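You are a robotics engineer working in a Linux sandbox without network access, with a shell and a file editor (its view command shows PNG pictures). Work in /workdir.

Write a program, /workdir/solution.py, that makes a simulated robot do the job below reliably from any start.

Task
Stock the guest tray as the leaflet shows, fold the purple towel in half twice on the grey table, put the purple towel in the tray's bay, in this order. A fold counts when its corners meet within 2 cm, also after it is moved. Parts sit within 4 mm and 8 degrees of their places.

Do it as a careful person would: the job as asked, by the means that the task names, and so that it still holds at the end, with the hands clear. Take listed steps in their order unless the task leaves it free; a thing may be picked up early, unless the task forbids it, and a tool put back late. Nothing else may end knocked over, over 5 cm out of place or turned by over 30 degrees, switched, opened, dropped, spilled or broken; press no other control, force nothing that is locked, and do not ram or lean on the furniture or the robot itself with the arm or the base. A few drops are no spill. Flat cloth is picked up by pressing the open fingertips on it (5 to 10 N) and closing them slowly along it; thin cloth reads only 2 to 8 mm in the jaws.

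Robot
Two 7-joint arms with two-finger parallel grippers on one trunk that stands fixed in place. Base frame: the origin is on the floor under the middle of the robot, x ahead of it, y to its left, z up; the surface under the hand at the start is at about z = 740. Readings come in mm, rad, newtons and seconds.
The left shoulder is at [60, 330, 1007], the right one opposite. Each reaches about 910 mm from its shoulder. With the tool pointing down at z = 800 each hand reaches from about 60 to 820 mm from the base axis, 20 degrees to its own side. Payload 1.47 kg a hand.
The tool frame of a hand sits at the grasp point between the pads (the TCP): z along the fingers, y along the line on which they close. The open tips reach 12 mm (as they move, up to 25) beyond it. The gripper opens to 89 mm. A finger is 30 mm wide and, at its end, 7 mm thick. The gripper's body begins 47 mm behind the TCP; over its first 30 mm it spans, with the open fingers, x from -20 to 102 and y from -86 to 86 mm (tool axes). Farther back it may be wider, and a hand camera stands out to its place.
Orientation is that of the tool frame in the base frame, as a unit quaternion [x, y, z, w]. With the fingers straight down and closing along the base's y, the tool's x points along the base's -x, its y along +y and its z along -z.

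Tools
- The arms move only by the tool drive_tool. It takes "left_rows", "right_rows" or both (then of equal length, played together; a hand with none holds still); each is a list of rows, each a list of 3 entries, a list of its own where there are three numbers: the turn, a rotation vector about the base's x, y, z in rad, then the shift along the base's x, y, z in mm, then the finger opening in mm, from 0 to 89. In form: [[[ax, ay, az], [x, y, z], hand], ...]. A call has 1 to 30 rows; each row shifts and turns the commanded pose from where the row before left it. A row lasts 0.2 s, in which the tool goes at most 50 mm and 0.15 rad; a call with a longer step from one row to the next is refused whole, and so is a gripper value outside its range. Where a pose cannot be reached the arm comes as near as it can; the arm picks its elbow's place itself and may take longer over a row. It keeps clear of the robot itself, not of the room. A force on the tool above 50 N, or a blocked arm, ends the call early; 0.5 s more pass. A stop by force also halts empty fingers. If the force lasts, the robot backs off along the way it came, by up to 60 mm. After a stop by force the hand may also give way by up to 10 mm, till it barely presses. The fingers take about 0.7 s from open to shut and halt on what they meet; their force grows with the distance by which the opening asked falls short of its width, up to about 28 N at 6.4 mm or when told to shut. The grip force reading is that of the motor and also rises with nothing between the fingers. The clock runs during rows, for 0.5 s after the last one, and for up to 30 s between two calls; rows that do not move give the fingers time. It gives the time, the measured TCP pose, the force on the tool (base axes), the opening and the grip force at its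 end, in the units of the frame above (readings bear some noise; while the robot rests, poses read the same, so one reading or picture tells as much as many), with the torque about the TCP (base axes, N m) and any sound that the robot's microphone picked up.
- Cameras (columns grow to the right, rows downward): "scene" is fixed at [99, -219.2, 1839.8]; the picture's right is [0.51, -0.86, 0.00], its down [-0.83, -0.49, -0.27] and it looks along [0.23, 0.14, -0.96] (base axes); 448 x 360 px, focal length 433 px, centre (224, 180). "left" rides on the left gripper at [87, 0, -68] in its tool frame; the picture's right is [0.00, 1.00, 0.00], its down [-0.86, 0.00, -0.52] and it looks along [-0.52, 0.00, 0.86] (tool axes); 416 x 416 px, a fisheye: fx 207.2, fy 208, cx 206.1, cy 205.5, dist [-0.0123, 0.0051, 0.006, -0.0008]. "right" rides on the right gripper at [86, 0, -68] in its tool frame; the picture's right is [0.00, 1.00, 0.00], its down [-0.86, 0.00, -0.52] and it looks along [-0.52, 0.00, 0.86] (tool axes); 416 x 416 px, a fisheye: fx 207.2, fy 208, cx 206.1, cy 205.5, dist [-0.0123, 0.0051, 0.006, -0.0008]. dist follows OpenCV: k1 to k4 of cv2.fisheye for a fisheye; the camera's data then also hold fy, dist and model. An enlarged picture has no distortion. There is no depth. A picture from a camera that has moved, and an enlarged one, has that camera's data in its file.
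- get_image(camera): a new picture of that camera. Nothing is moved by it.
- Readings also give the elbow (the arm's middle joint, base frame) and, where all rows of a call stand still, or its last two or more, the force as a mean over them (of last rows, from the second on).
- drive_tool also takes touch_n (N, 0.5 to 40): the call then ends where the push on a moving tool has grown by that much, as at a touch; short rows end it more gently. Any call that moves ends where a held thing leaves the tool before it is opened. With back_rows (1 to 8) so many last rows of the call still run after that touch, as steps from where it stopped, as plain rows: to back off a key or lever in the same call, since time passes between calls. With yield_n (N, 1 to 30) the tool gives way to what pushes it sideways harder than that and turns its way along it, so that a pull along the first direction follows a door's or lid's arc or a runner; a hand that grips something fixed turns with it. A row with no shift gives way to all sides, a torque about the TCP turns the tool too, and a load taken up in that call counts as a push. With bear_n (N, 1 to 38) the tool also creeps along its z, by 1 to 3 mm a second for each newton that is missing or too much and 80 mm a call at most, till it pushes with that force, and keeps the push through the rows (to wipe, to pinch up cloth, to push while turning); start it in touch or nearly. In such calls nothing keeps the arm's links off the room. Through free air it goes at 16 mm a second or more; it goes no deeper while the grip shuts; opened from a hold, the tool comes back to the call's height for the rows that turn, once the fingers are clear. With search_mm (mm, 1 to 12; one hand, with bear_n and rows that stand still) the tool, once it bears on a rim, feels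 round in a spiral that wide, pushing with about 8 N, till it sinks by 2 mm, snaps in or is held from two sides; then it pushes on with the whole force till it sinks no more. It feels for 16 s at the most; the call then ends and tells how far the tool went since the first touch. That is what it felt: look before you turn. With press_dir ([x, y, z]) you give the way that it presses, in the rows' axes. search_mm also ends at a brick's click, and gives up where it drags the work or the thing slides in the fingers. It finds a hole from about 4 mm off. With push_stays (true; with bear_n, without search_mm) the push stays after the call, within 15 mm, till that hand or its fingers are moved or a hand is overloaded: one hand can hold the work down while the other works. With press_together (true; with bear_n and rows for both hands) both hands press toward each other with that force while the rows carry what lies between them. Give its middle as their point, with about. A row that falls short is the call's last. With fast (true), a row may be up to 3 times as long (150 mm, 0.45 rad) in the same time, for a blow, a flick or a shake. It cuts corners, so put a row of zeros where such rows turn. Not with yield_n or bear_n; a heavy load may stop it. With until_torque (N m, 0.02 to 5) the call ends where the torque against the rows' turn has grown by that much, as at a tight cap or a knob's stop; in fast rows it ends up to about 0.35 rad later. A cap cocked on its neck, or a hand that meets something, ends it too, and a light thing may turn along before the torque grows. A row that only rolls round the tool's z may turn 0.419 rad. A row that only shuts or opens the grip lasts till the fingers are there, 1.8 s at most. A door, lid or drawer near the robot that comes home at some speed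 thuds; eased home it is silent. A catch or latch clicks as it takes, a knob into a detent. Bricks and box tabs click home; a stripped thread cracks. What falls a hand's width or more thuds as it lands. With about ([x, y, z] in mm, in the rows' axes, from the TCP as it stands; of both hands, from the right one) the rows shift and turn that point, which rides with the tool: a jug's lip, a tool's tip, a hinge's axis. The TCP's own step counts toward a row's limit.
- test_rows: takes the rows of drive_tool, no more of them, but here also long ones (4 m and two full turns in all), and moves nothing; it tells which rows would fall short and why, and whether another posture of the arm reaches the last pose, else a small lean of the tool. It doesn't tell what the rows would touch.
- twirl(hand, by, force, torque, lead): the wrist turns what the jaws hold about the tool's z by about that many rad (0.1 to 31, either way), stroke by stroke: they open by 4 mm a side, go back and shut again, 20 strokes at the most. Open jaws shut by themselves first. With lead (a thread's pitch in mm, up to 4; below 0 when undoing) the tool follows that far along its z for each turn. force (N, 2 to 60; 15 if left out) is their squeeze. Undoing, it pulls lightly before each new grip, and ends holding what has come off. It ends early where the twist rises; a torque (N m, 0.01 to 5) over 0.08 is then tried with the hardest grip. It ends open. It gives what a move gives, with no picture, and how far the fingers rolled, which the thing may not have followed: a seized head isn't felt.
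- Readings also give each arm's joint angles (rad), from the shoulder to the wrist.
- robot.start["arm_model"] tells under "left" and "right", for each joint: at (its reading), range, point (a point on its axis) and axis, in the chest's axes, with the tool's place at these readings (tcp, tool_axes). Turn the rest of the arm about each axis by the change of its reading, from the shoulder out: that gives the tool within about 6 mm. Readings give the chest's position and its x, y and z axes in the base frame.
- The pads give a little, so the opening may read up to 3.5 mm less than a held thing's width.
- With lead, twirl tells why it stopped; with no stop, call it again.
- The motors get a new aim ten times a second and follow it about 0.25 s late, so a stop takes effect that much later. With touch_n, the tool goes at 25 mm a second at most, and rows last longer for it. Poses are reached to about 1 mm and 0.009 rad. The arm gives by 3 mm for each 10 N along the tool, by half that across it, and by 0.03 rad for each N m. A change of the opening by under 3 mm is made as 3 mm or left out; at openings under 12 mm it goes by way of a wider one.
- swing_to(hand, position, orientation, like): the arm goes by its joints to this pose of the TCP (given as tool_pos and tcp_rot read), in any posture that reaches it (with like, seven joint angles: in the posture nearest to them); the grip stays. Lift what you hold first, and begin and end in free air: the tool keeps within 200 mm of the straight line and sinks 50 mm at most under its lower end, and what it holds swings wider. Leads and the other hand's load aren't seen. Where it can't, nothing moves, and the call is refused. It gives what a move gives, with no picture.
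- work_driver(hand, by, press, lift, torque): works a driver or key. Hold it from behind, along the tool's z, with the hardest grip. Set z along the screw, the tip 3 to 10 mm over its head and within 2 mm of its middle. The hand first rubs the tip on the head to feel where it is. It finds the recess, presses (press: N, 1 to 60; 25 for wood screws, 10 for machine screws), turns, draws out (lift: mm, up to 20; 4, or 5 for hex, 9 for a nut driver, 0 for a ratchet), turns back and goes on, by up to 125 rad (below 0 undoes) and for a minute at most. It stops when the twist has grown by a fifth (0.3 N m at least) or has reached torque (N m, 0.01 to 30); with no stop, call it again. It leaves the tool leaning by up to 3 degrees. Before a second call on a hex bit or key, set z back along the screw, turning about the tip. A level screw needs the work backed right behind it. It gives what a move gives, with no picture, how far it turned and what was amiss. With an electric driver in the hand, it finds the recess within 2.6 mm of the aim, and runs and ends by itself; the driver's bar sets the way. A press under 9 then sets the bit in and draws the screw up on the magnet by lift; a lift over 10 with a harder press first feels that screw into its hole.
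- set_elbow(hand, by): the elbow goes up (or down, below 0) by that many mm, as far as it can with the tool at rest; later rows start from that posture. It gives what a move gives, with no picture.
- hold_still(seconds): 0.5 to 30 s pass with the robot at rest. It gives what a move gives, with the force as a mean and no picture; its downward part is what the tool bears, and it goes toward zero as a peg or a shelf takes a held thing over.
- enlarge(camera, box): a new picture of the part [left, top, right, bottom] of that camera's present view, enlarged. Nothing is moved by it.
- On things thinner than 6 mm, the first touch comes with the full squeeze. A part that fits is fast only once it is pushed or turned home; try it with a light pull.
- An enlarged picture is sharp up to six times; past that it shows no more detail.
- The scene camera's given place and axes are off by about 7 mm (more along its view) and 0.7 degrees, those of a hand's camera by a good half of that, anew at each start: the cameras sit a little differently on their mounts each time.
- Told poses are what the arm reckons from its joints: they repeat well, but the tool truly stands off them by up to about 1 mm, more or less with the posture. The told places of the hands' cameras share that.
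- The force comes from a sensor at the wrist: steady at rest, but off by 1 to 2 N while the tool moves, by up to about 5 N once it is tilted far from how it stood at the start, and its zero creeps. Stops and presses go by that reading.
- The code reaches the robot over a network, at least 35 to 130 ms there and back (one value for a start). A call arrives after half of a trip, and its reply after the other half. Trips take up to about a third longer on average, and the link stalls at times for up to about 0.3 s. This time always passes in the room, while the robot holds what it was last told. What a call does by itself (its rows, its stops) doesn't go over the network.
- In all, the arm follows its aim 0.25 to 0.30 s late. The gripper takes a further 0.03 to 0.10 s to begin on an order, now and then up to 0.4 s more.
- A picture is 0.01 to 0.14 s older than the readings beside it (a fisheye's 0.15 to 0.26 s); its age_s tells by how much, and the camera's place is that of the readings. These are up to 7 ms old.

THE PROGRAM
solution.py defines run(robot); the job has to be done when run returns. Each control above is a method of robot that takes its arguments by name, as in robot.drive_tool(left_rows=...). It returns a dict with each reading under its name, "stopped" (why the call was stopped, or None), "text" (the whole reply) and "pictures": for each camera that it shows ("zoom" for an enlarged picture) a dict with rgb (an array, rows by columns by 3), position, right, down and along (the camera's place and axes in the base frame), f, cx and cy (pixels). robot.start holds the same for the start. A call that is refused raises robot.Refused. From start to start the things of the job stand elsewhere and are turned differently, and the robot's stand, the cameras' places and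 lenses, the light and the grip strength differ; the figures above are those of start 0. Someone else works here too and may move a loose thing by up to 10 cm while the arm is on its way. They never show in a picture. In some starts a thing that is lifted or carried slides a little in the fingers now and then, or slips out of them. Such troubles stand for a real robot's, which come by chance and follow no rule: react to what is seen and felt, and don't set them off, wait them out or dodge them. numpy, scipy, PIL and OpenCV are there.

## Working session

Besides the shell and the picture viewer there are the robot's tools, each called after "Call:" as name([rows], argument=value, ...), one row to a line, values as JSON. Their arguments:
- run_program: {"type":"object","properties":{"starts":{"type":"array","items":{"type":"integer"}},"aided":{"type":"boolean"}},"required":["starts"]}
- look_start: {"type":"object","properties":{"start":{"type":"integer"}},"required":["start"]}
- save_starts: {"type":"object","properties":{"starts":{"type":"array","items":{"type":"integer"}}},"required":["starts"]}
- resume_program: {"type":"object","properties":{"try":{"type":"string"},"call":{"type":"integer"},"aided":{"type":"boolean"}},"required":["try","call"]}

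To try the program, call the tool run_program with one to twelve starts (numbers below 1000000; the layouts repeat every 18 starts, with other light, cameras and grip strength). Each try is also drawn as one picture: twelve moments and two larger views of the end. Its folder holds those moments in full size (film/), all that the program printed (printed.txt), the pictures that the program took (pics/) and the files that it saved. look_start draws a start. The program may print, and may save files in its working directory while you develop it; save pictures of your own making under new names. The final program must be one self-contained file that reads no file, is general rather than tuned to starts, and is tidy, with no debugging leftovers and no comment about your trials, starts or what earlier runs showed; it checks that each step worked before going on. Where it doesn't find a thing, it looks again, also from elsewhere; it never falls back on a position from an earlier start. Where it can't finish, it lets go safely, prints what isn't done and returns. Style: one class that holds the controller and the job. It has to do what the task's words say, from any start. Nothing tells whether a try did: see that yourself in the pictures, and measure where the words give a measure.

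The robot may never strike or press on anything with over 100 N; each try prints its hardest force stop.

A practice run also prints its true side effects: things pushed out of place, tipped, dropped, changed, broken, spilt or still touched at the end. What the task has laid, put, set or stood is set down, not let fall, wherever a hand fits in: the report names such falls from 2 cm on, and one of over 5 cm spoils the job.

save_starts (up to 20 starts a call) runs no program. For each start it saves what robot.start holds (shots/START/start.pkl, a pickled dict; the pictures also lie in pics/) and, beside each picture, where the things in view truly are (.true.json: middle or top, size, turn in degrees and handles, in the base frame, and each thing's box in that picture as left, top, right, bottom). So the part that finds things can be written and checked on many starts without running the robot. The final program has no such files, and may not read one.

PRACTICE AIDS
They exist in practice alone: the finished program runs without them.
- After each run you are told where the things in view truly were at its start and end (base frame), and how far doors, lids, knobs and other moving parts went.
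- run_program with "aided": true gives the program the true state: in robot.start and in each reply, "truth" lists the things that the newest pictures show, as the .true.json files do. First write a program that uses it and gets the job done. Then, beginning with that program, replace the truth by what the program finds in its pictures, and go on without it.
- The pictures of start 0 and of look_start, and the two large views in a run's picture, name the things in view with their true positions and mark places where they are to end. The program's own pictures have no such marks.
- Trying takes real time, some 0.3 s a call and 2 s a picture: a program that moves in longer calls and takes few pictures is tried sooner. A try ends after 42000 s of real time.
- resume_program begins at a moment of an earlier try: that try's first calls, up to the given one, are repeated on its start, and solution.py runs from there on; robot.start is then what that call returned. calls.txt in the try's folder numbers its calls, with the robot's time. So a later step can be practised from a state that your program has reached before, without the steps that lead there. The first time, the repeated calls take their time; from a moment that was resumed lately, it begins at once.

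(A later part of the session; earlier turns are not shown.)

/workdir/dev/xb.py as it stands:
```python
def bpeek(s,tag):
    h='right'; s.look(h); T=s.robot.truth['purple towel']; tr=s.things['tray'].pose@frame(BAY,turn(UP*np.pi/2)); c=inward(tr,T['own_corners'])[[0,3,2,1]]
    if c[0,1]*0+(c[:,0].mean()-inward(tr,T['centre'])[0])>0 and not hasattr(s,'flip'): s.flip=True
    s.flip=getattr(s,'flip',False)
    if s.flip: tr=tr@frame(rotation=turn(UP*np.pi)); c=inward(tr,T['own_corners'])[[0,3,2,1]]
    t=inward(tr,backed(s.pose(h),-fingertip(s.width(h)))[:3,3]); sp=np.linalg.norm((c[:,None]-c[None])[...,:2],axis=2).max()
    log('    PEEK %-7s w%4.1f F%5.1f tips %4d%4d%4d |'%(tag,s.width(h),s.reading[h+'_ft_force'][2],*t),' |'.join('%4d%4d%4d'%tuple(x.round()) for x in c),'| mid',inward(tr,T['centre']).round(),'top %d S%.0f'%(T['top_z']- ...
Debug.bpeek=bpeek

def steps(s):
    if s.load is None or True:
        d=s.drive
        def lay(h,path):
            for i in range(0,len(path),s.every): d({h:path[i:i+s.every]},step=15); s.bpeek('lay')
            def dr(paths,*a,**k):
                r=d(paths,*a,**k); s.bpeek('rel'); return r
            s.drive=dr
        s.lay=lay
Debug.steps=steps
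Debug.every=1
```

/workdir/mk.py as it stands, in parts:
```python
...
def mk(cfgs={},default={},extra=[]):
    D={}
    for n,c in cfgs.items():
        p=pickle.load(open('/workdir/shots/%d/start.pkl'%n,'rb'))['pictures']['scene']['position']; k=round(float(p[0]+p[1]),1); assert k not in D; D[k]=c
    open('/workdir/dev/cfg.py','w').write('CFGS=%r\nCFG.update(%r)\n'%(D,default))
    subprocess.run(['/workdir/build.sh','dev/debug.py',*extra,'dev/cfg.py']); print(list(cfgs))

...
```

```bash
cd /workdir && sed -n 441,700p src/f_job.py
```

```text
    # -------------------------------------------------------------------------------------- towel

    def look_at_towel(self):
        """Find the towel from both sides, and tell how many times it is folded."""
        for _ in range(3):
            pose = self.things["towel"].pose
            x, y = np.clip(pose[:2, 3], (340, -250), (500, 200))
            for hand, side in sorted(zip(HANDS, (1, -1)), key=lambda pair: pair[1] * (self.pose(pair[0])[1, 3] - y)):
                self.travel(hand, self.station(x, y + 105 * side, 90 * side, 935), 89)
            views = [self.look(hand) for hand in HANDS]
            towel = find_towel(views, 5) or find_towel(sum(self.survey().values(), []), 5)
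            if not towel:
                raise RuntimeError("the towel is not to be seen")
            shares = towel.size / (2 * SHAPES["towel"].half[:2])
            folds = int((shares < 0.75).sum())
            towel = find_towel(views, 5 + 4 * folds) or towel
            for near, view in enumerate(views):
                side = find_towel([view], 5 + 4 * folds)
                if side and np.linalg.norm(side.corners[near] - towel.corners[near]) < 18:
                    towel.corners[near] = side.corners[near]
            self.note(towel)
            if np.linalg.norm((towel.pose - pose)[:2, 3]) < 40:
                break
        return folds

    def fold_towel(self):
        last = "it does not lie right"
        for attempt in range(8):
            try:
                folds = self.look_at_towel()
                if folds == 2:
                    return
                if folds == 1:
                    self.fold_left()
                elif attempt > 2 or not self.arrange_towel():
                    self.fold_near()
            except self.troubles as trouble:
                last = trouble
                for hand in HANDS:
                    self.let_go(hand)
        raise RuntimeError(f"the towel is not folded: {last}")

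    def arrange_towel(self):
        """Slide the flat towel to where there is room to fold it; tells whether that was needed."""
        towel, others = self.things["towel"], self.others("towel")
        spot = towel_spot(towel, others, self.brink)
        if spot is None:
            return False
        way = inward(towel.pose, spot[:3, 3])[:2]
        lead = way / max(15, np.abs(way).max()) * (towel.size / 2 - 60)
        point, move = outward(towel.pose, [*lead, 9 + fingertip(50)]), spot @ inverse(towel.pose)
        options = [(hand, pointing_down(point, yaw)) for hand in HANDS for yaw in np.arange(4) * np.pi / 2]
        hand, start = min(options, key=lambda option: sum(
            strain(option[0], pose) + crowding(pose, 50, others) for pose in (option[1], move @ option[1])))
        self.use(hand)
        self.travel(hand, start, 50)
        self.drive({hand: [start] * 4 + [move @ start] * 2}, step=8, bear_n=4)
        self.drive({hand: [shifted(self.pose(hand), UP * 40)]}, step=20)
        towel.pose = spot
        return True

    def fingertip_place(self, hand, direction):
        """Where the fingertip is that is foremost along a direction."""
        pose, width = self.pose(hand), self.width(hand)
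        return outward(pose, [0, np.sign(pose[:3, 1] @ direction) * width / 2, fingertip(width)])

    def pinch(self, grips, direction, opening, lean, layers):
        """Press on the towel with one finger, and sweep a ridge up against it with the other, along a direction.

        grips gives for each hand the first finger's place and its camera's side.
        """
        openings = [opening] * 7 + closing(opening, SQUEEZE[layers])
        paths = {hand: [pinching(at_height(place, THICKNESS[layers]), direction, side, lean, max(each, 8))
                        for each in openings] for hand, (place, side) in grips.items()}
        self.approach({hand: path[0] for hand, path in paths.items()}, opening, layers)
        self.drive(paths, openings, bear_n=7)
        for hand in grips:
            while self.openings[hand] and self.reading[hand + "_grip_force"] < 1.2 * layers:
                self.set_grip(hand, self.openings[hand] - 3.5 if self.openings[hand] > 16 else 0)
        self.check_hold(grips, layers)

    def scoop(self, hand, place, direction, side):
        """Press on the folded towel with one finger, and sweep its corners up with the other along the table."""
        opening = CARRY["opening"]
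        start = pinching(at_height(place, THICKNESS[4]), direction, side, 0.12, opening)
        self.approach({hand: start}, opening, 4)
        self.drive({hand: [start] * 10}, bear_n=CARRY["bear"], push_stays=True)
        tip = self.fingertip_place(hand, direction)
        openings = [opening] * 4 + closing(opening, 0)
        leans = np.arcsin(np.clip(tip[2] - TABLE - CARRY["over"], 8, 20) / np.maximum(openings, CARRY["until"]))
        self.drive({hand: [pinching(tip, direction, side, lean, max(each, 8)) for lean, each in zip(leans, openings)]},
                   openings, bear_n=CARRY["bear"])
        self.check_hold([hand], 4)

    def approach(self, poses, opening, layers):
        """Bring the open fingers down to the towel, and see that it still lies where it did."""
        for hand, pose in poses.items():
            self.travel(hand, shifted(pose, UP * 50), opening)
        self.drive({hand: [pose] * 2 for hand, pose in poses.items()}, step=20)
        views = [self.look(hand) for hand in poses]
        if towel_misfit(self.things["towel"], views, THICKNESS[layers] + 5) > {1: 160, 2: 100, 4: 300}[layers]:
            raise RuntimeError("the towel has moved")

    def check_hold(self, hands, layers):
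        if min(self.width(hand) for hand in hands) < 2.2 * layers:
            raise RuntimeError("the towel is not between the fingers")

    def release(self, sides, direction, lean, opening, floor, comb=28):
        """Open the jaws back from their foremost fingers, above a floor, and comb the held edge over with those."""
        paths = {}
        openings = np.arange(opening, max(self.width(hand) for hand in sides) + 3, -5.5)[::-1]
        for hand, side in sides.items():
            tip = self.fingertip_place(hand, direction)
            paths[hand] = [pinching([*tip[:2], max(tip[2], TABLE + floor + (each + 7) * np.sin(lean))],
                                    direction, side, lean, each) for each in openings]
        if self.drive(paths, openings, awaited="left the tool"):
            self.drive({hand: path[-1:] * 3 for hand, path in paths.items()}, opening, step=15)
        self.drive({hand: [shifted(path[-1], UP * up - direction * comb) for up in (2, 90)]
                    for hand, path in paths.items()}, step=20)

    def turn_over(self, ends, direction, leans, rise):
        """Lead the pinched edge in an arc to where each hand's end and camera's side are given."""
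        paths = {}
        for hand, (end, side) in ends.items():
            start = backed(self.pose(hand), -fingertip(0))[:3, 3]
            paths[hand] = [pinching(start + (end - start) * (1 - np.cos(angle)) / 2 + UP * rise * np.sin(angle),
                                    direction, side, np.interp(angle, (0, np.pi), leans))
                           for angle in np.linspace(0, np.pi, 11)[1:]]
        # The last stretch is a call of its own, so that the elbows can make way for it.
        for stretch in (slice(8), slice(8, None)):
            self.drive({hand: path[stretch] for hand, path in paths.items()}, step=30)

    def fold_near(self):
        """Lay the far edge on the near one, with both hands."""
        towel = self.things["towel"]
        near_left, near_right, far_right, far_left = towel.corners
        ahead, left = towel.pose[:3, 0], towel.pose[:3, 1]
        self.pinch({"left": (far_left - 25 * left - 35 * ahead, -1),
                    "right": (far_right + 25 * left - 35 * ahead, 1)}, -ahead, 45, 0, 1)
        self.turn_over({"left": (at_height(near_left - (25 - FOLD["shift"] + FOLD["narrow"]) * left + 43 * ahead, 17), -1),
                        "right": (at_height(near_right + (25 + FOLD["shift"] + FOLD["narrow"]) * left + 43 * ahead, 17), 1)}, -ahead, (0, -0.1), 95)
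        self.check_hold(HANDS, 1)
        self.release({"left": 1, "right": -1}, ahead, 0.1, 47, 7)
        towel.pose = shifted(towel.pose, -ahead * towel.size[0] / 4)

    def fold_left(self):
        """Lay the right edge on the left one, then draw the towel by its spine, which settles the crease."""
        towel, hand = self.things["towel"], "right"
        near_left, near_right = towel.corners[:2]
        left = unit(near_left - near_right)
        ahead, middle = np.cross(left, UP), (near_left + near_right) / 2
        self.use(hand)
        self.pinch({hand: (near_right + 75 * ahead + FOLD["reach"] * left, -1)}, left, FOLD["reach"] + 10, 0.1, 2)
        end = near_left + (75 + FOLD["ahead"]) * ahead - (FOLD["reach"] - FOLD["more"]) * left
        self.turn_over({hand: (at_height(end, 30), -1)}, left, (0.1, -0.3), 70)
        self.check_hold([hand], 2)
        self.release({hand: 1}, -left, 0.3, 68, 14)
        self.draw(hand, middle + 86 * ahead + 20 * left, -left * FOLD["drag"])
        towel.pose = shifted(towel.pose, left * 62)

    def draw(self, hand, place, shift):
        """Slide the folded towel with the shut fingers, which keeps its layers in line."""
        towel = self.things["towel"]
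        start = min((pinching(at_height(place, 17), unit(shift), side, 0) for side in (-1, 1)),
                    key=lambda pose: strain(hand, pose) + np.linalg.norm(turn_between(self.pose(hand), pose)))
        end = shifted(start, shift)
        self.travel(hand, shifted(start, UP * 50), 0)
        self.drive({hand: [start, start, end, end, shifted(end, UP * 50)]}, step=8)
        towel.pose = shifted(towel.pose, shift)

    def stow_towel(self):
        last = "it does not lie in the bay"
        for _ in range(3):
            try:
                self.carry_towel()
            except self.troubles as trouble:
                last = trouble
                self.let_go("right")
            towel = find_towel(self.inspect(), 22)
            off = np.abs(inward(self.things["tray"].pose, towel.pose[:3, 3]) - BAY)[:2] if towel else np.inf
            if np.all(off < (45, 55)):
                self.note(towel)
                return self.stock_tray() if self.seated != set(PARTS) else None
            if np.all(off < 110):
                break
            self.fold_towel()
        raise RuntimeError(f"the towel is not stowed: {last}")

    def carry_towel(self):
        """Scoop up the folded towel by its four corners, and trail it into the bay."""
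        towel, hand = self.things["towel"], "right"
        self.use(hand)
        if towel.corners[0, 0] < self.brink + 35:
            self.draw(hand, outward(towel.pose, [towel.size[0] / 2 - 25, 0, 0]),
                      towel.pose[:3, 0] * (self.brink + 70 - towel.corners[0, 0]))
            self.look_at_towel()
            self.use(hand)
        towel, others = self.things["towel"], [thing for thing in self.others("towel") if thing.name != "tray"]
        place, direction = towel.corners[0] + towel.pose[:3, :3] @ SCOOP, towel.pose[:3, :3] @ DIAGONAL

        def cost(side, way):
            path, _ = laying(self.things["tray"].pose, side, way)
            poses = [pinching(at_height(place, 30), direction, side, CARRY["lean"]), *path]
            # Its spine should not hang over the bottles.
            return sum(strain(hand, pose) / 3 + crowding(pose, 55, others) for pose in poses) + 0.5 * way

        side, way = min(product((-1, 1), repeat=2), key=lambda option: cost(*option))
        self.scoop(hand, place, direction, side)
        self.load = SimpleNamespace(name="bundle", hand=hand, hold=frame(UP * 100))
        self.drive({hand: [shifted(self.pose(hand), direction * out + UP * up) for out, up in LIFTING]}, step=20)
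        self.travel(hand, raised(laying(self.things["tray"].pose, side, way)[0][0], self.load))
        self.check_hold([hand], 4)
        self.measure_tray(hand, "tray", [], 0.42)
        path, direction = laying(self.things["tray"].pose, side, way)
        self.travel(hand, raised(path[0], self.load))
        self.drive({hand: path + path[-1:]}, step=15)
        self.load = None
        self.release({hand: side}, direction, 0.15, 55, 13, 0)


def run(robot):
    GuestTrayJob(robot).work()
```

```bash
cd /workdir && cp -r src src_v10 && cat sb.py && python3 - <<'E'
import mk
S=[0,1,2,3,8,10,11,12,13,14,17,35]
c={}
for i,s in enumerate(S):
    d=[1,15,40][i%3]; b=[8,10][(i//3)%2]
    c[s]=dict(towel=1,tag='drag%d bear%d'%(d,b),fold=dict(drag=d),carry=dict(bear=b))
mk.mk(c)
E
python3 -m pyflakes solution.py | head
```

```text
import sys,re,glob,numpy as np
for d in sorted(glob.glob('/workdir/runs/%s_start*'%sys.argv[1]),key=lambda d:eval(open(d+'/out.txt').readline()[4:]).get('tag','')):
    L=open(d+'/out.txt').read().split('\n'); c=eval(L[0][4:]); out='%3s %s'%(d.split('start')[1],c.get('tag',''))
    i=[k for k,l in enumerate(L) if l.startswith('carry_towel')]
    for l in L[i[0] if i else 0:]:
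        if 'PEEK' in l and l.split()[1] in sys.argv[2].split(','):
            n=np.array(re.findall(r'-?\d+',l.split('tips')[1]),int); P=n[3:15].reshape(4,3); R=P-P[0]; sp=np.linalg.norm((P[:,None]-P[None])[...,:2],axis=2).max()
            k=l.split()[1]; out+=' | %s %s'%(k[:2],' '.join('%d,%d'%tuple(x[:2]) for x in R[1:]))
            out+=' w%s z%s'%(re.search(r' w *(\d+)',l[14:]).group(1),','.join(str(z-n[2]) for z in P[:,2])) if k in('pinched','hang','down') else ' t%d S%.0f'%(n[18],sp)
            if k=='free': out+=' mid %d,%d c0 %d,%d'%(*n[15:17],*P[0,:2])
    print(out+''.join(' !!'+l.strip()[22:80] for l in L if 'TROUBLE' in l))
1810 solution.py
[0, 1, 2, 3, 8, 10, 11, 12, 13, 14, 17, 35]
python3.13: No module named pyflakes
```

Call:
run_program(starts=[0,1,2,3,8,10,11,12,13,14,17,35], aided=true)

```text
start 0: the program ran to its end; ended at 195 s after 94 calls; force stops 0; side effects: none; picture: runs/058_start0/film.png
truly, at the start (base frame, mm): bamboo guest tray middle [435.0, -358.0, 752.0], turned 82.0 degrees; white soap dish middle [317.0, 407.0, 758.0], turned -135.0 degrees; bamboo soap rack middle [438.0, 376.0, 753.0], turned -111.0 degrees; orange guest soap middle [297.0, 317.0, 762.0], turned -6.0 degrees; blue tooth mug middle [398.0, 227.0, 790.0], turned -92.0 degrees; green guest bottle middle [308.0, 241.0, 790.0], turned -2.0 degrees; pink guest bottle middle [328.0, 195.0, 790.0], turned 175.0 degrees; yellow guest bottle middle [390.0, 157.0, 790.0], turned -2.0 degrees; purple towel middle [426.0, 20.0, 743.0], its own corners [[256.0, 148.0, 754.0], [248.0, -98.0, 743.0], [592.0, -106.0, 743.0], [603.0, 136.0, 744.0]], 100% lying open; grey table top [645.0, -20.0, 740.0], turned -90.0 degrees; tray's bay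 top [428.0, -412.0, 747.0], turned 82.0 degrees; guest tray leaflet middle [712.0, -111.0, 873.0], turned -90.0 degrees; toiletries board middle [355.0, 289.0, 744.0], turned -92.0 degrees
truly, at the end (base frame, mm): bamboo guest tray middle [435.0, -358.0, 752.0], turned 82.0 degrees; white soap dish middle [322.0, 382.0, 758.0], turned -127.0 degrees; bamboo soap rack middle [445.0, 369.0, 753.0], turned -104.0 degrees; orange guest soap middle [313.0, 291.0, 762.0], turned 2.0 degrees; blue tooth mug middle [426.0, 215.0, 790.0], turned -85.0 degrees; green guest bottle middle [335.0, 217.0, 790.0], turned 7.0 degrees; pink guest bottle middle [366.0, 219.0, 790.0], turned 168.0 degrees; yellow guest bottle middle [426.0, 145.0, 790.0], turned 5.0 degrees; purple towel middle [429.0, -424.0, 761.0], its own corners [[339.0, -503.0, 764.0], [344.0, -365.0, 769.0], [352.0, -348.0, 753.0], [352.0, -357.0, 750.0]], 34% lying open; grey table top [645.0, -20.0, 740.0], turned -90.0 degrees; tray's bay top [428.0, -412.0, 747.0], turned 82.0 degrees; toiletries board middle [375.0, 271.0, 744.0], turned -85.0 degrees; guest tray leaflet middle [712.0, -111.0, 873.0], turned -90.0 degrees

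start 1: the program ran to its end; ended at 173 s after 81 calls; force stops 0; side effects: gt towel is still touched; picture: runs/058_start1/film.png
truly, at the start (base frame, mm): bamboo guest tray middle [473.0, -526.0, 752.0], turned 17.0 degrees; white soap dish middle [354.0, 349.0, 758.0], turned 50.0 degrees; bamboo soap rack middle [444.0, 246.0, 753.0], turned -93.0 degrees; orange guest soap middle [375.0, 219.0, 762.0], turned -3.0 degrees; blue tooth mug middle [401.0, 135.0, 790.0], turned -139.0 degrees; green guest bottle middle [319.0, 114.0, 790.0], turned 174.0 degrees; pink guest bottle middle [359.0, 66.0, 790.0], turned 172.0 degrees; yellow guest bottle middle [480.0, 401.0, 754.0], turned -3.0 degrees; purple towel middle [492.0, -101.0, 743.0], its own corners [[322.0, 28.0, 743.0], [315.0, -220.0, 743.0], [658.0, -226.0, 743.0], [666.0, 15.0, 756.0]], 100% lying open; grey table top [695.0, -120.0, 740.0], turned -90.0 degrees; tray's bay top [421.0, -542.0, 747.0], turned 17.0 degrees; toiletries board middle [395.0, 214.0, 744.0], turned -93.0 degrees; guest tray leaflet middle [760.0, -170.0, 873.0], turned -90.0 degrees
truly, at the end (base frame, mm): bamboo guest tray middle [473.0, -526.0, 752.0], turned 17.0 degrees; white soap dish middle [355.0, 323.0, 758.0], turned 57.0 degrees; bamboo soap rack middle [458.0, 232.0, 753.0], turned -86.0 degrees; orange guest soap middle [393.0, 196.0, 762.0], turned 4.0 degrees; blue tooth mug middle [437.0, 132.0, 790.0], turned -155.0 degrees; green guest bottle middle [349.0, 87.0, 790.0], turned -179.0 degrees; pink guest bottle middle [373.0, 102.0, 763.0], turned -156.0 degrees; yellow guest bottle middle [480.0, 401.0, 754.0], turned -3.0 degrees; purple towel middle [432.0,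 -29.0, 752.0], its own corners [[367.0, 9.0, 743.0], [390.0, 9.0, 799.0], [389.0, 19.0, 742.0], [370.0, 5.0, 748.0]], 25% lying open; grey table top [695.0, -120.0, 740.0], turned -90.0 degrees; tray's bay top [421.0, -542.0, 747.0], turned 17.0 degrees; toiletries board middle [413.0, 193.0, 744.0], turned -86.0 degrees; guest tray leaflet middle [760.0, -170.0, 873.0], turned -90.0 degrees
CRASH

start 2: the program ran to its end; ended at 152 s after 78 calls; force stops 0; side effects: gt towel is still touched; picture: runs/058_start2/film.png
truly, at the start (base frame, mm): bamboo guest tray middle [414.0, -373.0, 752.0], turned 180.0 degrees; white soap dish middle [302.0, 369.0, 758.0], turned 134.0 degrees; bamboo soap rack middle [401.0, 270.0, 753.0], turned -91.0 degrees; orange guest soap middle [308.0, 262.0, 762.0], turned -1.0 degrees; blue tooth mug middle [412.0, 176.0, 790.0], turned -144.0 degrees; green guest bottle middle [282.0, 205.0, 790.0], turned -107.0 degrees; pink guest bottle middle [285.0, 107.0, 790.0], turned 176.0 degrees; yellow guest bottle middle [333.0, 108.0, 790.0], turned 13.0 degrees; purple towel middle [410.0, -89.0, 743.0], its own corners [[235.0, 36.0, 743.0], [236.0, -212.0, 743.0], [579.0, -209.0, 743.0], [584.0, 32.0, 744.0]], 100% lying open; grey table top [645.0, -70.0, 740.0], turned -90.0 degrees; tray's bay top [468.0, -374.0, 747.0], turned 180.0 degrees; toiletries board middle [353.0, 236.0, 744.0], turned -91.0 degrees; guest tray leaflet middle [712.0, -99.0, 873.0], turned -90.0 degrees
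truly, at the end (base frame, mm): bamboo guest tray middle [414.0, -373.0, 752.0], turned 180.0 degrees; white soap dish middle [303.0, 368.0, 758.0], turned 135.0 degrees; bamboo soap rack middle [403.0, 271.0, 753.0], turned -90.0 degrees; orange guest soap middle [310.0, 261.0, 762.0], turned 0.0 degrees; blue tooth mug middle [415.0, 177.0, 790.0], turned -143.0 degrees; green guest bottle middle [285.0, 204.0, 790.0], turned -107.0 degrees; pink guest bottle middle [291.0, 108.0, 790.0], turned -174.0 degrees; yellow guest bottle middle [360.0, 154.0, 763.0], turned -30.0 degrees; purple towel middle [385.0, -12.0, 753.0], its own corners [[309.0, 37.0, 746.0], [338.0, 21.0, 796.0], [352.0, 30.0, 757.0], [331.0, 17.0, 771.0]], 27% lying open; grey table top [645.0, -70.0, 740.0], turned -90.0 degrees; tray's bay top [468.0, -374.0, 747.0], turned 180.0 degrees; toiletries board middle [355.0, 236.0, 744.0], turned -90.0 degrees; guest tray leaflet middle [712.0, -99.0, 873.0], turned -90.0 degrees
CRASH

start 3: the program ran to its end; ended at 185 s after 92 calls; force stops 0; side effects: none; picture: runs/058_start3/film.png
truly, at the start (base frame, mm): bamboo guest tray middle [410.0, -400.0, 752.0], turned 61.0 degrees; white soap dish middle [412.0, 488.0, 758.0], turned 86.0 degrees; bamboo soap rack middle [403.0, 376.0, 753.0], turned -84.0 degrees; orange guest soap middle [320.0, 336.0, 762.0], turned 154.0 degrees; blue tooth mug middle [410.0, 281.0, 790.0], turned -84.0 degrees; green guest bottle middle [295.0, 434.0, 790.0], turned 158.0 degrees; pink guest bottle middle [343.0, 239.0, 790.0], turned 56.0 degrees; yellow guest bottle middle [440.0, 211.0, 790.0], turned -11.0 degrees; purple towel middle [443.0, 58.0, 744.0], its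 own corners [[267.0, 177.0, 751.0], [273.0, -70.0, 743.0], [614.0, -57.0, 752.0], [612.0, 184.0, 750.0]], 100% lying open; grey table top [645.0, 30.0, 740.0], turned -90.0 degrees; tray's bay top [383.0, -447.0, 747.0], turned 61.0 degrees; toiletries board middle [359.0, 336.0, 744.0], turned -84.0 degrees; guest tray leaflet middle [710.0, -20.0, 873.0], turned -90.0 degrees
truly, at the end (base frame, mm): bamboo guest tray middle [410.0, -400.0, 752.0], turned 61.0 degrees; white soap dish middle [412.0, 488.0, 758.0], turned 86.0 degrees; bamboo soap rack middle [403.0, 376.0, 753.0], turned -84.0 degrees; orange guest soap middle [320.0, 336.0, 762.0], turned 154.0 degrees; blue tooth mug middle [410.0, 281.0, 790.0], turned -84.0 degrees; green guest bottle middle [295.0, 434.0, 790.0], turned 158.0 degrees; pink guest bottle middle [343.0, 239.0, 790.0], turned 56.0 degrees; yellow guest bottle middle [440.0, 211.0, 790.0], turned -11.0 degrees; purple towel middle [383.0, -441.0, 763.0], its own corners [[346.0, -364.0, 750.0], [338.0, -359.0, 773.0], [343.0, -356.0, 760.0], [340.0, -360.0, 754.0]], 26% lying open; grey table top [645.0, 30.0, 740.0], turned -90.0 degrees; tray's bay top [383.0, -447.0, 747.0], turned 61.0 degrees; toiletries board middle [359.0, 336.0, 744.0], turned -84.0 degrees

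start 8: the program ran to its end; ended at 184 s after 92 calls; force stops 0; side effects: none; picture: runs/058_start8/film.png
truly, at the start (base frame, mm): bamboo guest tray middle [472.0, -346.0, 752.0], turned 112.0 degrees; white soap dish middle [387.0, 452.0, 758.0], turned -107.0 degrees; bamboo soap rack middle [448.0, 345.0, 753.0], turned -90.0 degrees; orange guest soap middle [307.0, 332.0, 760.0], turned -1.0 degrees; blue tooth mug middle [445.0, 250.0, 790.0], turned -90.0 degrees; green guest bottle middle [531.0, 173.0, 754.0], turned 92.0 degrees; pink guest bottle middle [362.0, 268.0, 790.0], turned -133.0 degrees; yellow guest bottle middle [440.0, 180.0, 790.0], turned 0.0 degrees; purple towel middle [499.0, -6.0, 744.0], its own corners [[326.0, 119.0, 743.0], [325.0, -129.0, 743.0], [665.0, -127.0, 754.0], [668.0, 114.0, 760.0]], 100% lying open; grey table top [695.0, -20.0, 740.0], turned -90.0 degrees; tray's bay top [492.0, -397.0, 747.0], turned 112.0 degrees; toiletries board middle [400.0, 310.0, 744.0], turned -90.0 degrees; guest tray leaflet middle [760.0, -70.0, 873.0], turned -90.0 degrees
truly, at the end (base frame, mm): bamboo guest tray middle [472.0, -346.0, 752.0], turned 112.0 degrees; white soap dish middle [387.0, 452.0, 758.0], turned -107.0 degrees; bamboo soap rack middle [448.0, 345.0, 753.0], turned -90.0 degrees; orange guest soap middle [307.0, 332.0, 760.0], turned -1.0 degrees; blue tooth mug middle [445.0, 250.0, 790.0], turned -90.0 degrees; green guest bottle middle [531.0, 173.0, 754.0], turned 92.0 degrees; pink guest bottle middle [362.0, 268.0, 790.0], turned -133.0 degrees; yellow guest bottle middle [440.0, 180.0, 790.0], turned 0.0 degrees; purple towel middle [492.0, -402.0, 762.0], its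 own corners [[411.0, -383.0, 750.0], [396.0, -382.0, 773.0], [398.0, -366.0, 750.0], [404.0, -383.0, 755.0]], 28% lying open; grey table top [695.0, -20.0, 740.0], turned -90.0 degrees; tray's bay top [492.0, -397.0, 747.0], turned 112.0 degrees; toiletries board middle [400.0, 310.0, 744.0], turned -90.0 degrees

start 10: the program ran to its end; ended at 156 s after 77 calls; force stops 0; side effects: gt board is still touched; gt towel is still touched; picture: runs/058_start10/film.png
truly, at the start (base frame, mm): bamboo guest tray middle [416.0, -436.0, 752.0], turned 75.0 degrees; white soap dish middle [344.0, 412.0, 758.0], turned -80.0 degrees; bamboo soap rack middle [437.0, 260.0, 750.0], turned -82.0 degrees; orange guest soap middle [324.0, 309.0, 762.0], turned -34.0 degrees; blue tooth mug middle [384.0, 145.0, 790.0], turned -79.0 degrees; green guest bottle middle [327.0, 207.0, 790.0], turned 3.0 degrees; pink guest bottle middle [409.0, 363.0, 790.0], turned -84.0 degrees; yellow guest bottle middle [288.0, 143.0, 790.0], turned 59.0 degrees; purple towel middle [436.0, -33.0, 744.0], its own corners [[269.0, 100.0, 743.0], [257.0, -147.0, 743.0], [598.0, -162.0, 749.0], [613.0, 79.0, 756.0]], 100% lying open; grey table top [645.0, -70.0, 740.0], turned -90.0 degrees; tray's bay top [402.0, -489.0, 747.0], turned 75.0 degrees; guest tray leaflet middle [695.0, -173.0, 873.0], turned -90.0 degrees; toiletries board middle [350.0, 260.0, 744.0], turned -90.0 degrees
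truly, at the end (base frame, mm): bamboo guest tray middle [416.0, -436.0, 752.0], turned 75.0 degrees; white soap dish middle [360.0, 382.0, 758.0], turned -74.0 degrees; bamboo soap rack middle [471.0, 242.0, 750.0], turned -76.0 degrees; orange guest soap middle [353.0, 277.0, 762.0], turned -27.0 degrees; blue tooth mug middle [438.0, 118.0, 790.0], turned -80.0 degrees; green guest bottle middle [369.0, 176.0, 790.0], turned 10.0 degrees; pink guest bottle middle [431.0, 341.0, 790.0], turned -76.0 degrees; yellow guest bottle middle [331.0, 129.0, 790.0], turned 49.0 degrees; purple towel middle [384.0, -2.0, 752.0], its own corners [[324.0, 70.0, 743.0], [305.0, 8.0, 775.0], [313.0, 26.0, 778.0], [351.0, 58.0, 762.0]], 31% lying open; grey table top [645.0, -70.0, 740.0], turned -90.0 degrees; tray's bay top [402.0, -489.0, 747.0], turned 75.0 degrees; toiletries board middle [385.0, 232.0, 744.0], turned -83.0 degrees; guest tray leaflet middle [699.0, -173.0, 873.0], turned -90.0 degrees
CRASH

start 11: the program ran to its end; ended at 170 s after 83 calls; force stops 0; side effects: gt board is still touched; gt towel is still touched; picture: runs/058_start11/film.png
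truly, at the start (base frame, mm): bamboo guest tray middle [435.0, -423.0, 752.0], turned 92.0 degrees; white soap dish middle [287.0, 382.0, 758.0], turned -88.0 degrees; bamboo soap rack middle [407.0, 295.0, 753.0], turned -86.0 degrees; orange guest soap middle [314.0, 279.0, 762.0], turned 4.0 degrees; blue tooth mug middle [409.0, 200.0, 790.0], turned -86.0 degrees; green guest bottle middle [235.0, 162.0, 754.0], turned -81.0 degrees; pink guest bottle middle [345.0, 157.0, 790.0], turned 177.0 degrees; yellow guest bottle middle [435.0, 383.0, 790.0], turned -37.0 degrees; purple towel middle [452.0, -45.0, 744.0], its own corners [[276.0, 76.0, 743.0], [282.0, -172.0, 743.0], [618.0, -161.0, 760.0], [618.0, 80.0, 760.0]], 100% lying open; grey table top [645.0, -70.0, 740.0], turned -90.0 degrees; tray's bay top [437.0, -478.0, 747.0], turned 92.0 degrees; toiletries board middle [361.0, 257.0, 744.0], turned -86.0 degrees; guest tray leaflet middle [710.0, -120.0, 873.0], turned -90.0 degrees
truly, at the end (base frame, mm): bamboo guest tray middle [435.0, -423.0, 752.0], turned 92.0 degrees; white soap dish middle [290.0, 351.0, 758.0], turned -80.0 degrees; bamboo soap rack middle [422.0, 284.0, 753.0], turned -78.0 degrees; orange guest soap middle [333.0, 254.0, 762.0], turned 12.0 degrees; blue tooth mug middle [439.0, 190.0, 790.0], turned -78.0 degrees; green guest bottle middle [235.0, 162.0, 754.0], turned -81.0 degrees; pink guest bottle middle [381.0, 138.0, 790.0], turned -178.0 degrees; yellow guest bottle middle [436.0, 375.0, 790.0], turned -28.0 degrees; purple towel middle [383.0, 31.0, 753.0], its own corners [[311.0, 77.0, 743.0], [338.0, 62.0, 800.0], [352.0, 67.0, 750.0], [317.0, 72.0, 749.0]], 26% lying open; grey table top [645.0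, -70.0, 740.0], turned -90.0 degrees; tray's bay top [437.0, -478.0, 747.0], turned 92.0 degrees; toiletries board middle [382.0, 239.0, 744.0], turned -78.0 degrees; guest tray leaflet middle [710.0, -120.0, 873.0], turned -90.0 degrees
CRASH

start 12: the program ran to its end; ended at 167 s after 83 calls; force stops 0; side effects: gt board is still touched; gt towel is still touched; picture: runs/058_start12/film.png
truly, at the start (base frame, mm): bamboo guest tray middle [409.0, -391.0, 752.0], turned -85.0 degrees; white soap dish middle [305.0, 396.0, 758.0], turned 70.0 degrees; bamboo soap rack middle [406.0, 278.0, 753.0], turned -92.0 degrees; orange guest soap middle [279.0, 142.0, 762.0], turned -169.0 degrees; blue tooth mug middle [399.0, 184.0, 790.0], turned -92.0 degrees; green guest bottle middle [279.0, 231.0, 790.0], turned -77.0 degrees; pink guest bottle middle [361.0, 118.0, 790.0], turned 56.0 degrees; yellow guest bottle middle [410.0, 435.0, 754.0], turned -5.0 degrees; purple towel middle [439.0, -49.0, 743.0], its own corners [[266.0, 75.0, 743.0], [266.0, -173.0, 743.0], [608.0, -169.0, 743.0], [612.0, 72.0, 749.0]], 100% lying open; grey table top [645.0, -70.0, 740.0], turned -90.0 degrees; tray's bay top [404.0, -337.0, 747.0], turned -85.0 degrees; toiletries board middle [357.0, 245.0, 744.0], turned -92.0 degrees; guest tray leaflet middle [710.0, -120.0, 873.0], turned -90.0 degrees
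truly, at the end (base frame, mm): bamboo guest tray middle [409.0, -391.0, 752.0], turned -85.0 degrees; white soap dish middle [306.0, 369.0, 758.0], turned 78.0 degrees; bamboo soap rack middle [423.0, 267.0, 753.0], turned -84.0 degrees; orange guest soap middle [308.0, 125.0, 762.0], turned -156.0 degrees; blue tooth mug middle [429.0, 173.0, 790.0], turned -84.0 degrees; green guest bottle middle [303.0, 204.0, 790.0], turned -70.0 degrees; pink guest bottle middle [397.0, 108.0, 790.0], turned 35.0 degrees; yellow guest bottle middle [399.0, 436.0, 754.0], turned -4.0 degrees; purple towel middle [382.0, 23.0, 753.0], its own corners [[310.0, 63.0, 745.0], [338.0, 56.0, 804.0], [350.0, 59.0, 751.0], [331.0, 48.0, 746.0]], 25% lying open; grey table top [645.0, -70.0, 740.0], turned -90.0 degrees; tray's bay top [404.0, -337.0, 747.0], turned -85.0 degrees; toiletries board middle [379.0, 228.0, 744.0], turned -84.0 degrees; guest tray leaflet middle [710.0, -120.0, 873.0], turned -90.0 degrees
CRASH

start 13: the program ran to its end; ended at 196 s after 94 calls; force stops 0; side effects: none; picture: runs/058_start13/film.png
truly, at the start (base frame, mm): bamboo guest tray middle [399.0, -321.0, 752.0], turned 96.0 degrees; white soap dish middle [332.0, 475.0, 758.0], turned 3.0 degrees; bamboo soap rack middle [429.0, 415.0, 753.0], turned -178.0 degrees; orange guest soap middle [266.0, 397.0, 761.0], turned 0.0 degrees; blue tooth mug middle [406.0, 307.0, 790.0], turned -87.0 degrees; green guest bottle middle [488.0, 526.0, 754.0], turned 99.0 degrees; pink guest bottle middle [326.0, 275.0, 790.0], turned 137.0 degrees; yellow guest bottle middle [289.0, 220.0, 790.0], turned 34.0 degrees; purple towel middle [451.0, 50.0, 744.0], its own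 corners [[276.0, 173.0, 743.0], [279.0, -75.0, 743.0], [617.0, -68.0, 757.0], [618.0, 173.0, 760.0]], 100% lying open; grey table top [645.0, 30.0, 740.0], turned -90.0 degrees; tray's bay top [405.0, -375.0, 747.0], turned 96.0 degrees; toiletries board middle [358.0, 364.0, 744.0], turned -87.0 degrees; guest tray leaflet middle [710.0, -20.0, 873.0], turned -90.0 degrees
truly, at the end (base frame, mm): bamboo guest tray middle [399.0, -321.0, 752.0], turned 96.0 degrees; bamboo soap rack middle [429.0, 415.0, 753.0], turned -178.0 degrees; orange guest soap middle [266.0, 397.0, 761.0], turned 0.0 degrees; blue tooth mug middle [406.0, 307.0, 790.0], turned -87.0 degrees; green guest bottle middle [488.0, 526.0, 754.0], turned 99.0 degrees; pink guest bottle middle [326.0, 275.0, 790.0], turned 137.0 degrees; yellow guest bottle middle [289.0, 220.0, 790.0], turned 34.0 degrees; purple towel middle [414.0, -370.0, 762.0], its own corners [[494.0, -416.0, 750.0], [494.0, -412.0, 773.0], [490.0, -428.0, 758.0], [496.0, -420.0, 755.0]], 27% lying open; grey table top [645.0, 30.0, 740.0], turned -90.0 degrees; tray's bay top [405.0, -375.0, 747.0], turned 96.0 degrees; toiletries board middle [358.0, 364.0, 744.0], turned -87.0 degrees

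start 14: the program ran to its end; ended at 170 s after 81 calls; force stops 0; side effects: gt board is still touched; gt towel is still touched; picture: runs/058_start14/film.png
truly, at the start (base frame, mm): bamboo guest tray middle [429.0, -344.0, 752.0], turned -104.0 degrees; white soap dish middle [301.0, 403.0, 758.0], turned -65.0 degrees; bamboo soap rack middle [439.0, 322.0, 750.0], turned -93.0 degrees; orange guest soap middle [351.0, 281.0, 762.0], turned 32.0 degrees; blue tooth mug middle [395.0, 200.0, 790.0], turned -90.0 degrees; green guest bottle middle [335.0, 204.0, 790.0], turned -14.0 degrees; pink guest bottle middle [381.0, 125.0, 790.0], turned -70.0 degrees; yellow guest bottle middle [482.0, 122.0, 754.0], turned 90.0 degrees; purple towel middle [438.0, -35.0, 743.0], its own corners [[271.0, 98.0, 743.0], [259.0, -150.0, 743.0], [602.0, -163.0, 743.0], [616.0, 77.0, 753.0]], 100% lying open; grey table top [645.0, -70.0, 740.0], turned -90.0 degrees; tray's bay top [442.0, -291.0, 747.0], turned -104.0 degrees; toiletries board middle [350.0, 260.0, 744.0], turned -90.0 degrees; guest tray leaflet middle [711.0, -104.0, 873.0], turned -90.0 degrees
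truly, at the end (base frame, mm): bamboo guest tray middle [429.0, -344.0, 752.0], turned -104.0 degrees; white soap dish middle [300.0, 377.0, 758.0], turned -57.0 degrees; bamboo soap rack middle [444.0, 317.0, 750.0], turned -85.0 degrees; orange guest soap middle [366.0, 264.0, 762.0], turned 40.0 degrees; blue tooth mug middle [421.0, 189.0, 790.0], turned -82.0 degrees; green guest bottle middle [358.0, 196.0, 790.0], turned -17.0 degrees; pink guest bottle middle [415.0, 115.0, 790.0], turned -64.0 degrees; yellow guest bottle middle [510.0, 134.0, 754.0], turned 98.0 degrees; purple towel middle [381.0, 40.0, 753.0], its own corners [[310.0, 80.0, 743.0], [334.0, 68.0, 803.0], [351.0, 81.0, 757.0], [333.0, 60.0, 746.0]], 24% lying open; grey table top [645.0, -70.0, 740.0], turned -90.0 degrees; tray's bay top [442.0, -291.0, 747.0], turned -104.0 degrees; toiletries board middle [368.0, 242.0, 744.0], turned -82.0 degrees; guest tray leaflet middle [711.0, -104.0, 873.0], turned -90.0 degrees
CRASH

start 17: the program ran to its end; ended at 186 s after 92 calls; force stops 0; side effects: none; picture: runs/058_start17/film.png
truly, at the start (base frame, mm): bamboo guest tray middle [460.0, -461.0, 752.0], turned 6.0 degrees; white soap dish middle [328.0, 403.0, 758.0], turned 161.0 degrees; bamboo soap rack middle [476.0, 386.0, 753.0], turned 23.0 degrees; orange guest soap middle [392.0, 319.0, 762.0], turned 168.0 degrees; blue tooth mug middle [471.0, 238.0, 790.0], turned -79.0 degrees; green guest bottle middle [473.0, 168.0, 790.0], turned -174.0 degrees; pink guest bottle middle [319.0, 116.0, 754.0], turned 102.0 degrees; yellow guest bottle middle [413.0, 167.0, 790.0], turned 47.0 degrees; purple towel middle [490.0, -85.0, 743.0],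 its own corners [[314.0, 37.0, 743.0], [318.0, -211.0, 743.0], [660.0, -202.0, 744.0], [661.0, 38.0, 748.0]], 100% lying open; grey table top [695.0, -70.0, 740.0], turned -90.0 degrees; tray's bay top [406.0, -466.0, 747.0], turned 6.0 degrees; toiletries board middle [416.0, 288.0, 744.0], turned -79.0 degrees; guest tray leaflet middle [760.0, -120.0, 873.0], turned -90.0 degrees
truly, at the end (base frame, mm): bamboo guest tray middle [460.0, -461.0, 752.0], turned 6.0 degrees; white soap dish middle [328.0, 403.0, 758.0], turned 161.0 degrees; bamboo soap rack middle [476.0, 386.0, 753.0], turned 23.0 degrees; orange guest soap middle [392.0, 319.0, 762.0], turned 168.0 degrees; blue tooth mug middle [471.0, 238.0, 790.0], turned -79.0 degrees; green guest bottle middle [473.0, 168.0, 790.0], turned -174.0 degrees; pink guest bottle middle [319.0, 116.0, 754.0], turned 102.0 degrees; yellow guest bottle middle [413.0, 167.0, 790.0], turned 47.0 degrees; purple towel middle [400.0, -461.0, 762.0], its own corners [[448.0, -386.0, 750.0], [449.0, -376.0, 772.0], [460.0, -385.0, 758.0], [452.0, -388.0, 755.0]], 27% lying open; grey table top [695.0, -70.0, 740.0], turned -90.0 degrees; tray's bay top [406.0, -466.0, 747.0], turned 6.0 degrees; toiletries board middle [416.0, 288.0, 744.0], turned -79.0 degrees; guest tray leaflet middle [760.0, -120.0, 873.0], turned -90.0 degrees

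start 35: the program ran to its end; ended at 176 s after 85 calls; force stops 0; side effects: gt towel is still touched; picture: runs/058_start35/film.png
truly, at the start (base frame, mm): bamboo guest tray middle [460.0, -461.0, 752.0], turned 6.0 degrees; white soap dish middle [328.0, 403.0, 758.0], turned 161.0 degrees; bamboo soap rack middle [476.0, 386.0, 753.0], turned 23.0 degrees; orange guest soap middle [392.0, 319.0, 762.0], turned 168.0 degrees; blue tooth mug middle [471.0, 238.0, 790.0], turned -79.0 degrees; green guest bottle middle [473.0, 168.0, 790.0], turned -174.0 degrees; pink guest bottle middle [319.0, 116.0, 754.0], turned 102.0 degrees; yellow guest bottle middle [413.0, 167.0, 790.0], turned 47.0 degrees; purple towel middle [490.0, -85.0, 743.0], its own corners [[314.0, 37.0, 743.0], [318.0, -211.0, 743.0], [660.0, -202.0, 744.0], [661.0, 38.0, 748.0]], 100% lying open; grey table top [695.0, -70.0, 740.0], turned -90.0 degrees; tray's bay top [406.0, -466.0, 747.0], turned 6.0 degrees; toiletries board middle [416.0, 288.0, 744.0], turned -79.0 degrees; guest tray leaflet middle [760.0, -120.0, 873.0], turned -90.0 degrees
truly, at the end (base frame, mm): bamboo guest tray middle [460.0, -461.0, 752.0], turned 6.0 degrees; white soap dish middle [328.0, 403.0, 758.0], turned 161.0 degrees; bamboo soap rack middle [476.0, 386.0, 753.0], turned 23.0 degrees; orange guest soap middle [392.0, 319.0, 762.0], turned 168.0 degrees; blue tooth mug middle [471.0, 238.0, 790.0], turned -79.0 degrees; green guest bottle middle [473.0, 168.0, 790.0], turned -174.0 degrees; pink guest bottle middle [319.0, 116.0, 754.0], turned 102.0 degrees; yellow guest bottle middle [413.0, 167.0, 790.0], turned 47.0 degrees; purple towel middle [431.0,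 -7.0, 753.0], its own corners [[366.0, 42.0, 743.0], [393.0, 23.0, 801.0], [401.0, 33.0, 760.0], [376.0, 27.0, 761.0]], 26% lying open; grey table top [695.0, -70.0, 740.0], turned -90.0 degrees; tray's bay top [406.0, -466.0, 747.0], turned 6.0 degrees; toiletries board middle [416.0, 288.0, 744.0], turned -79.0 degrees; guest tray leaflet middle [760.0, -120.0, 873.0], turned -90.0 degrees
CRASH
```

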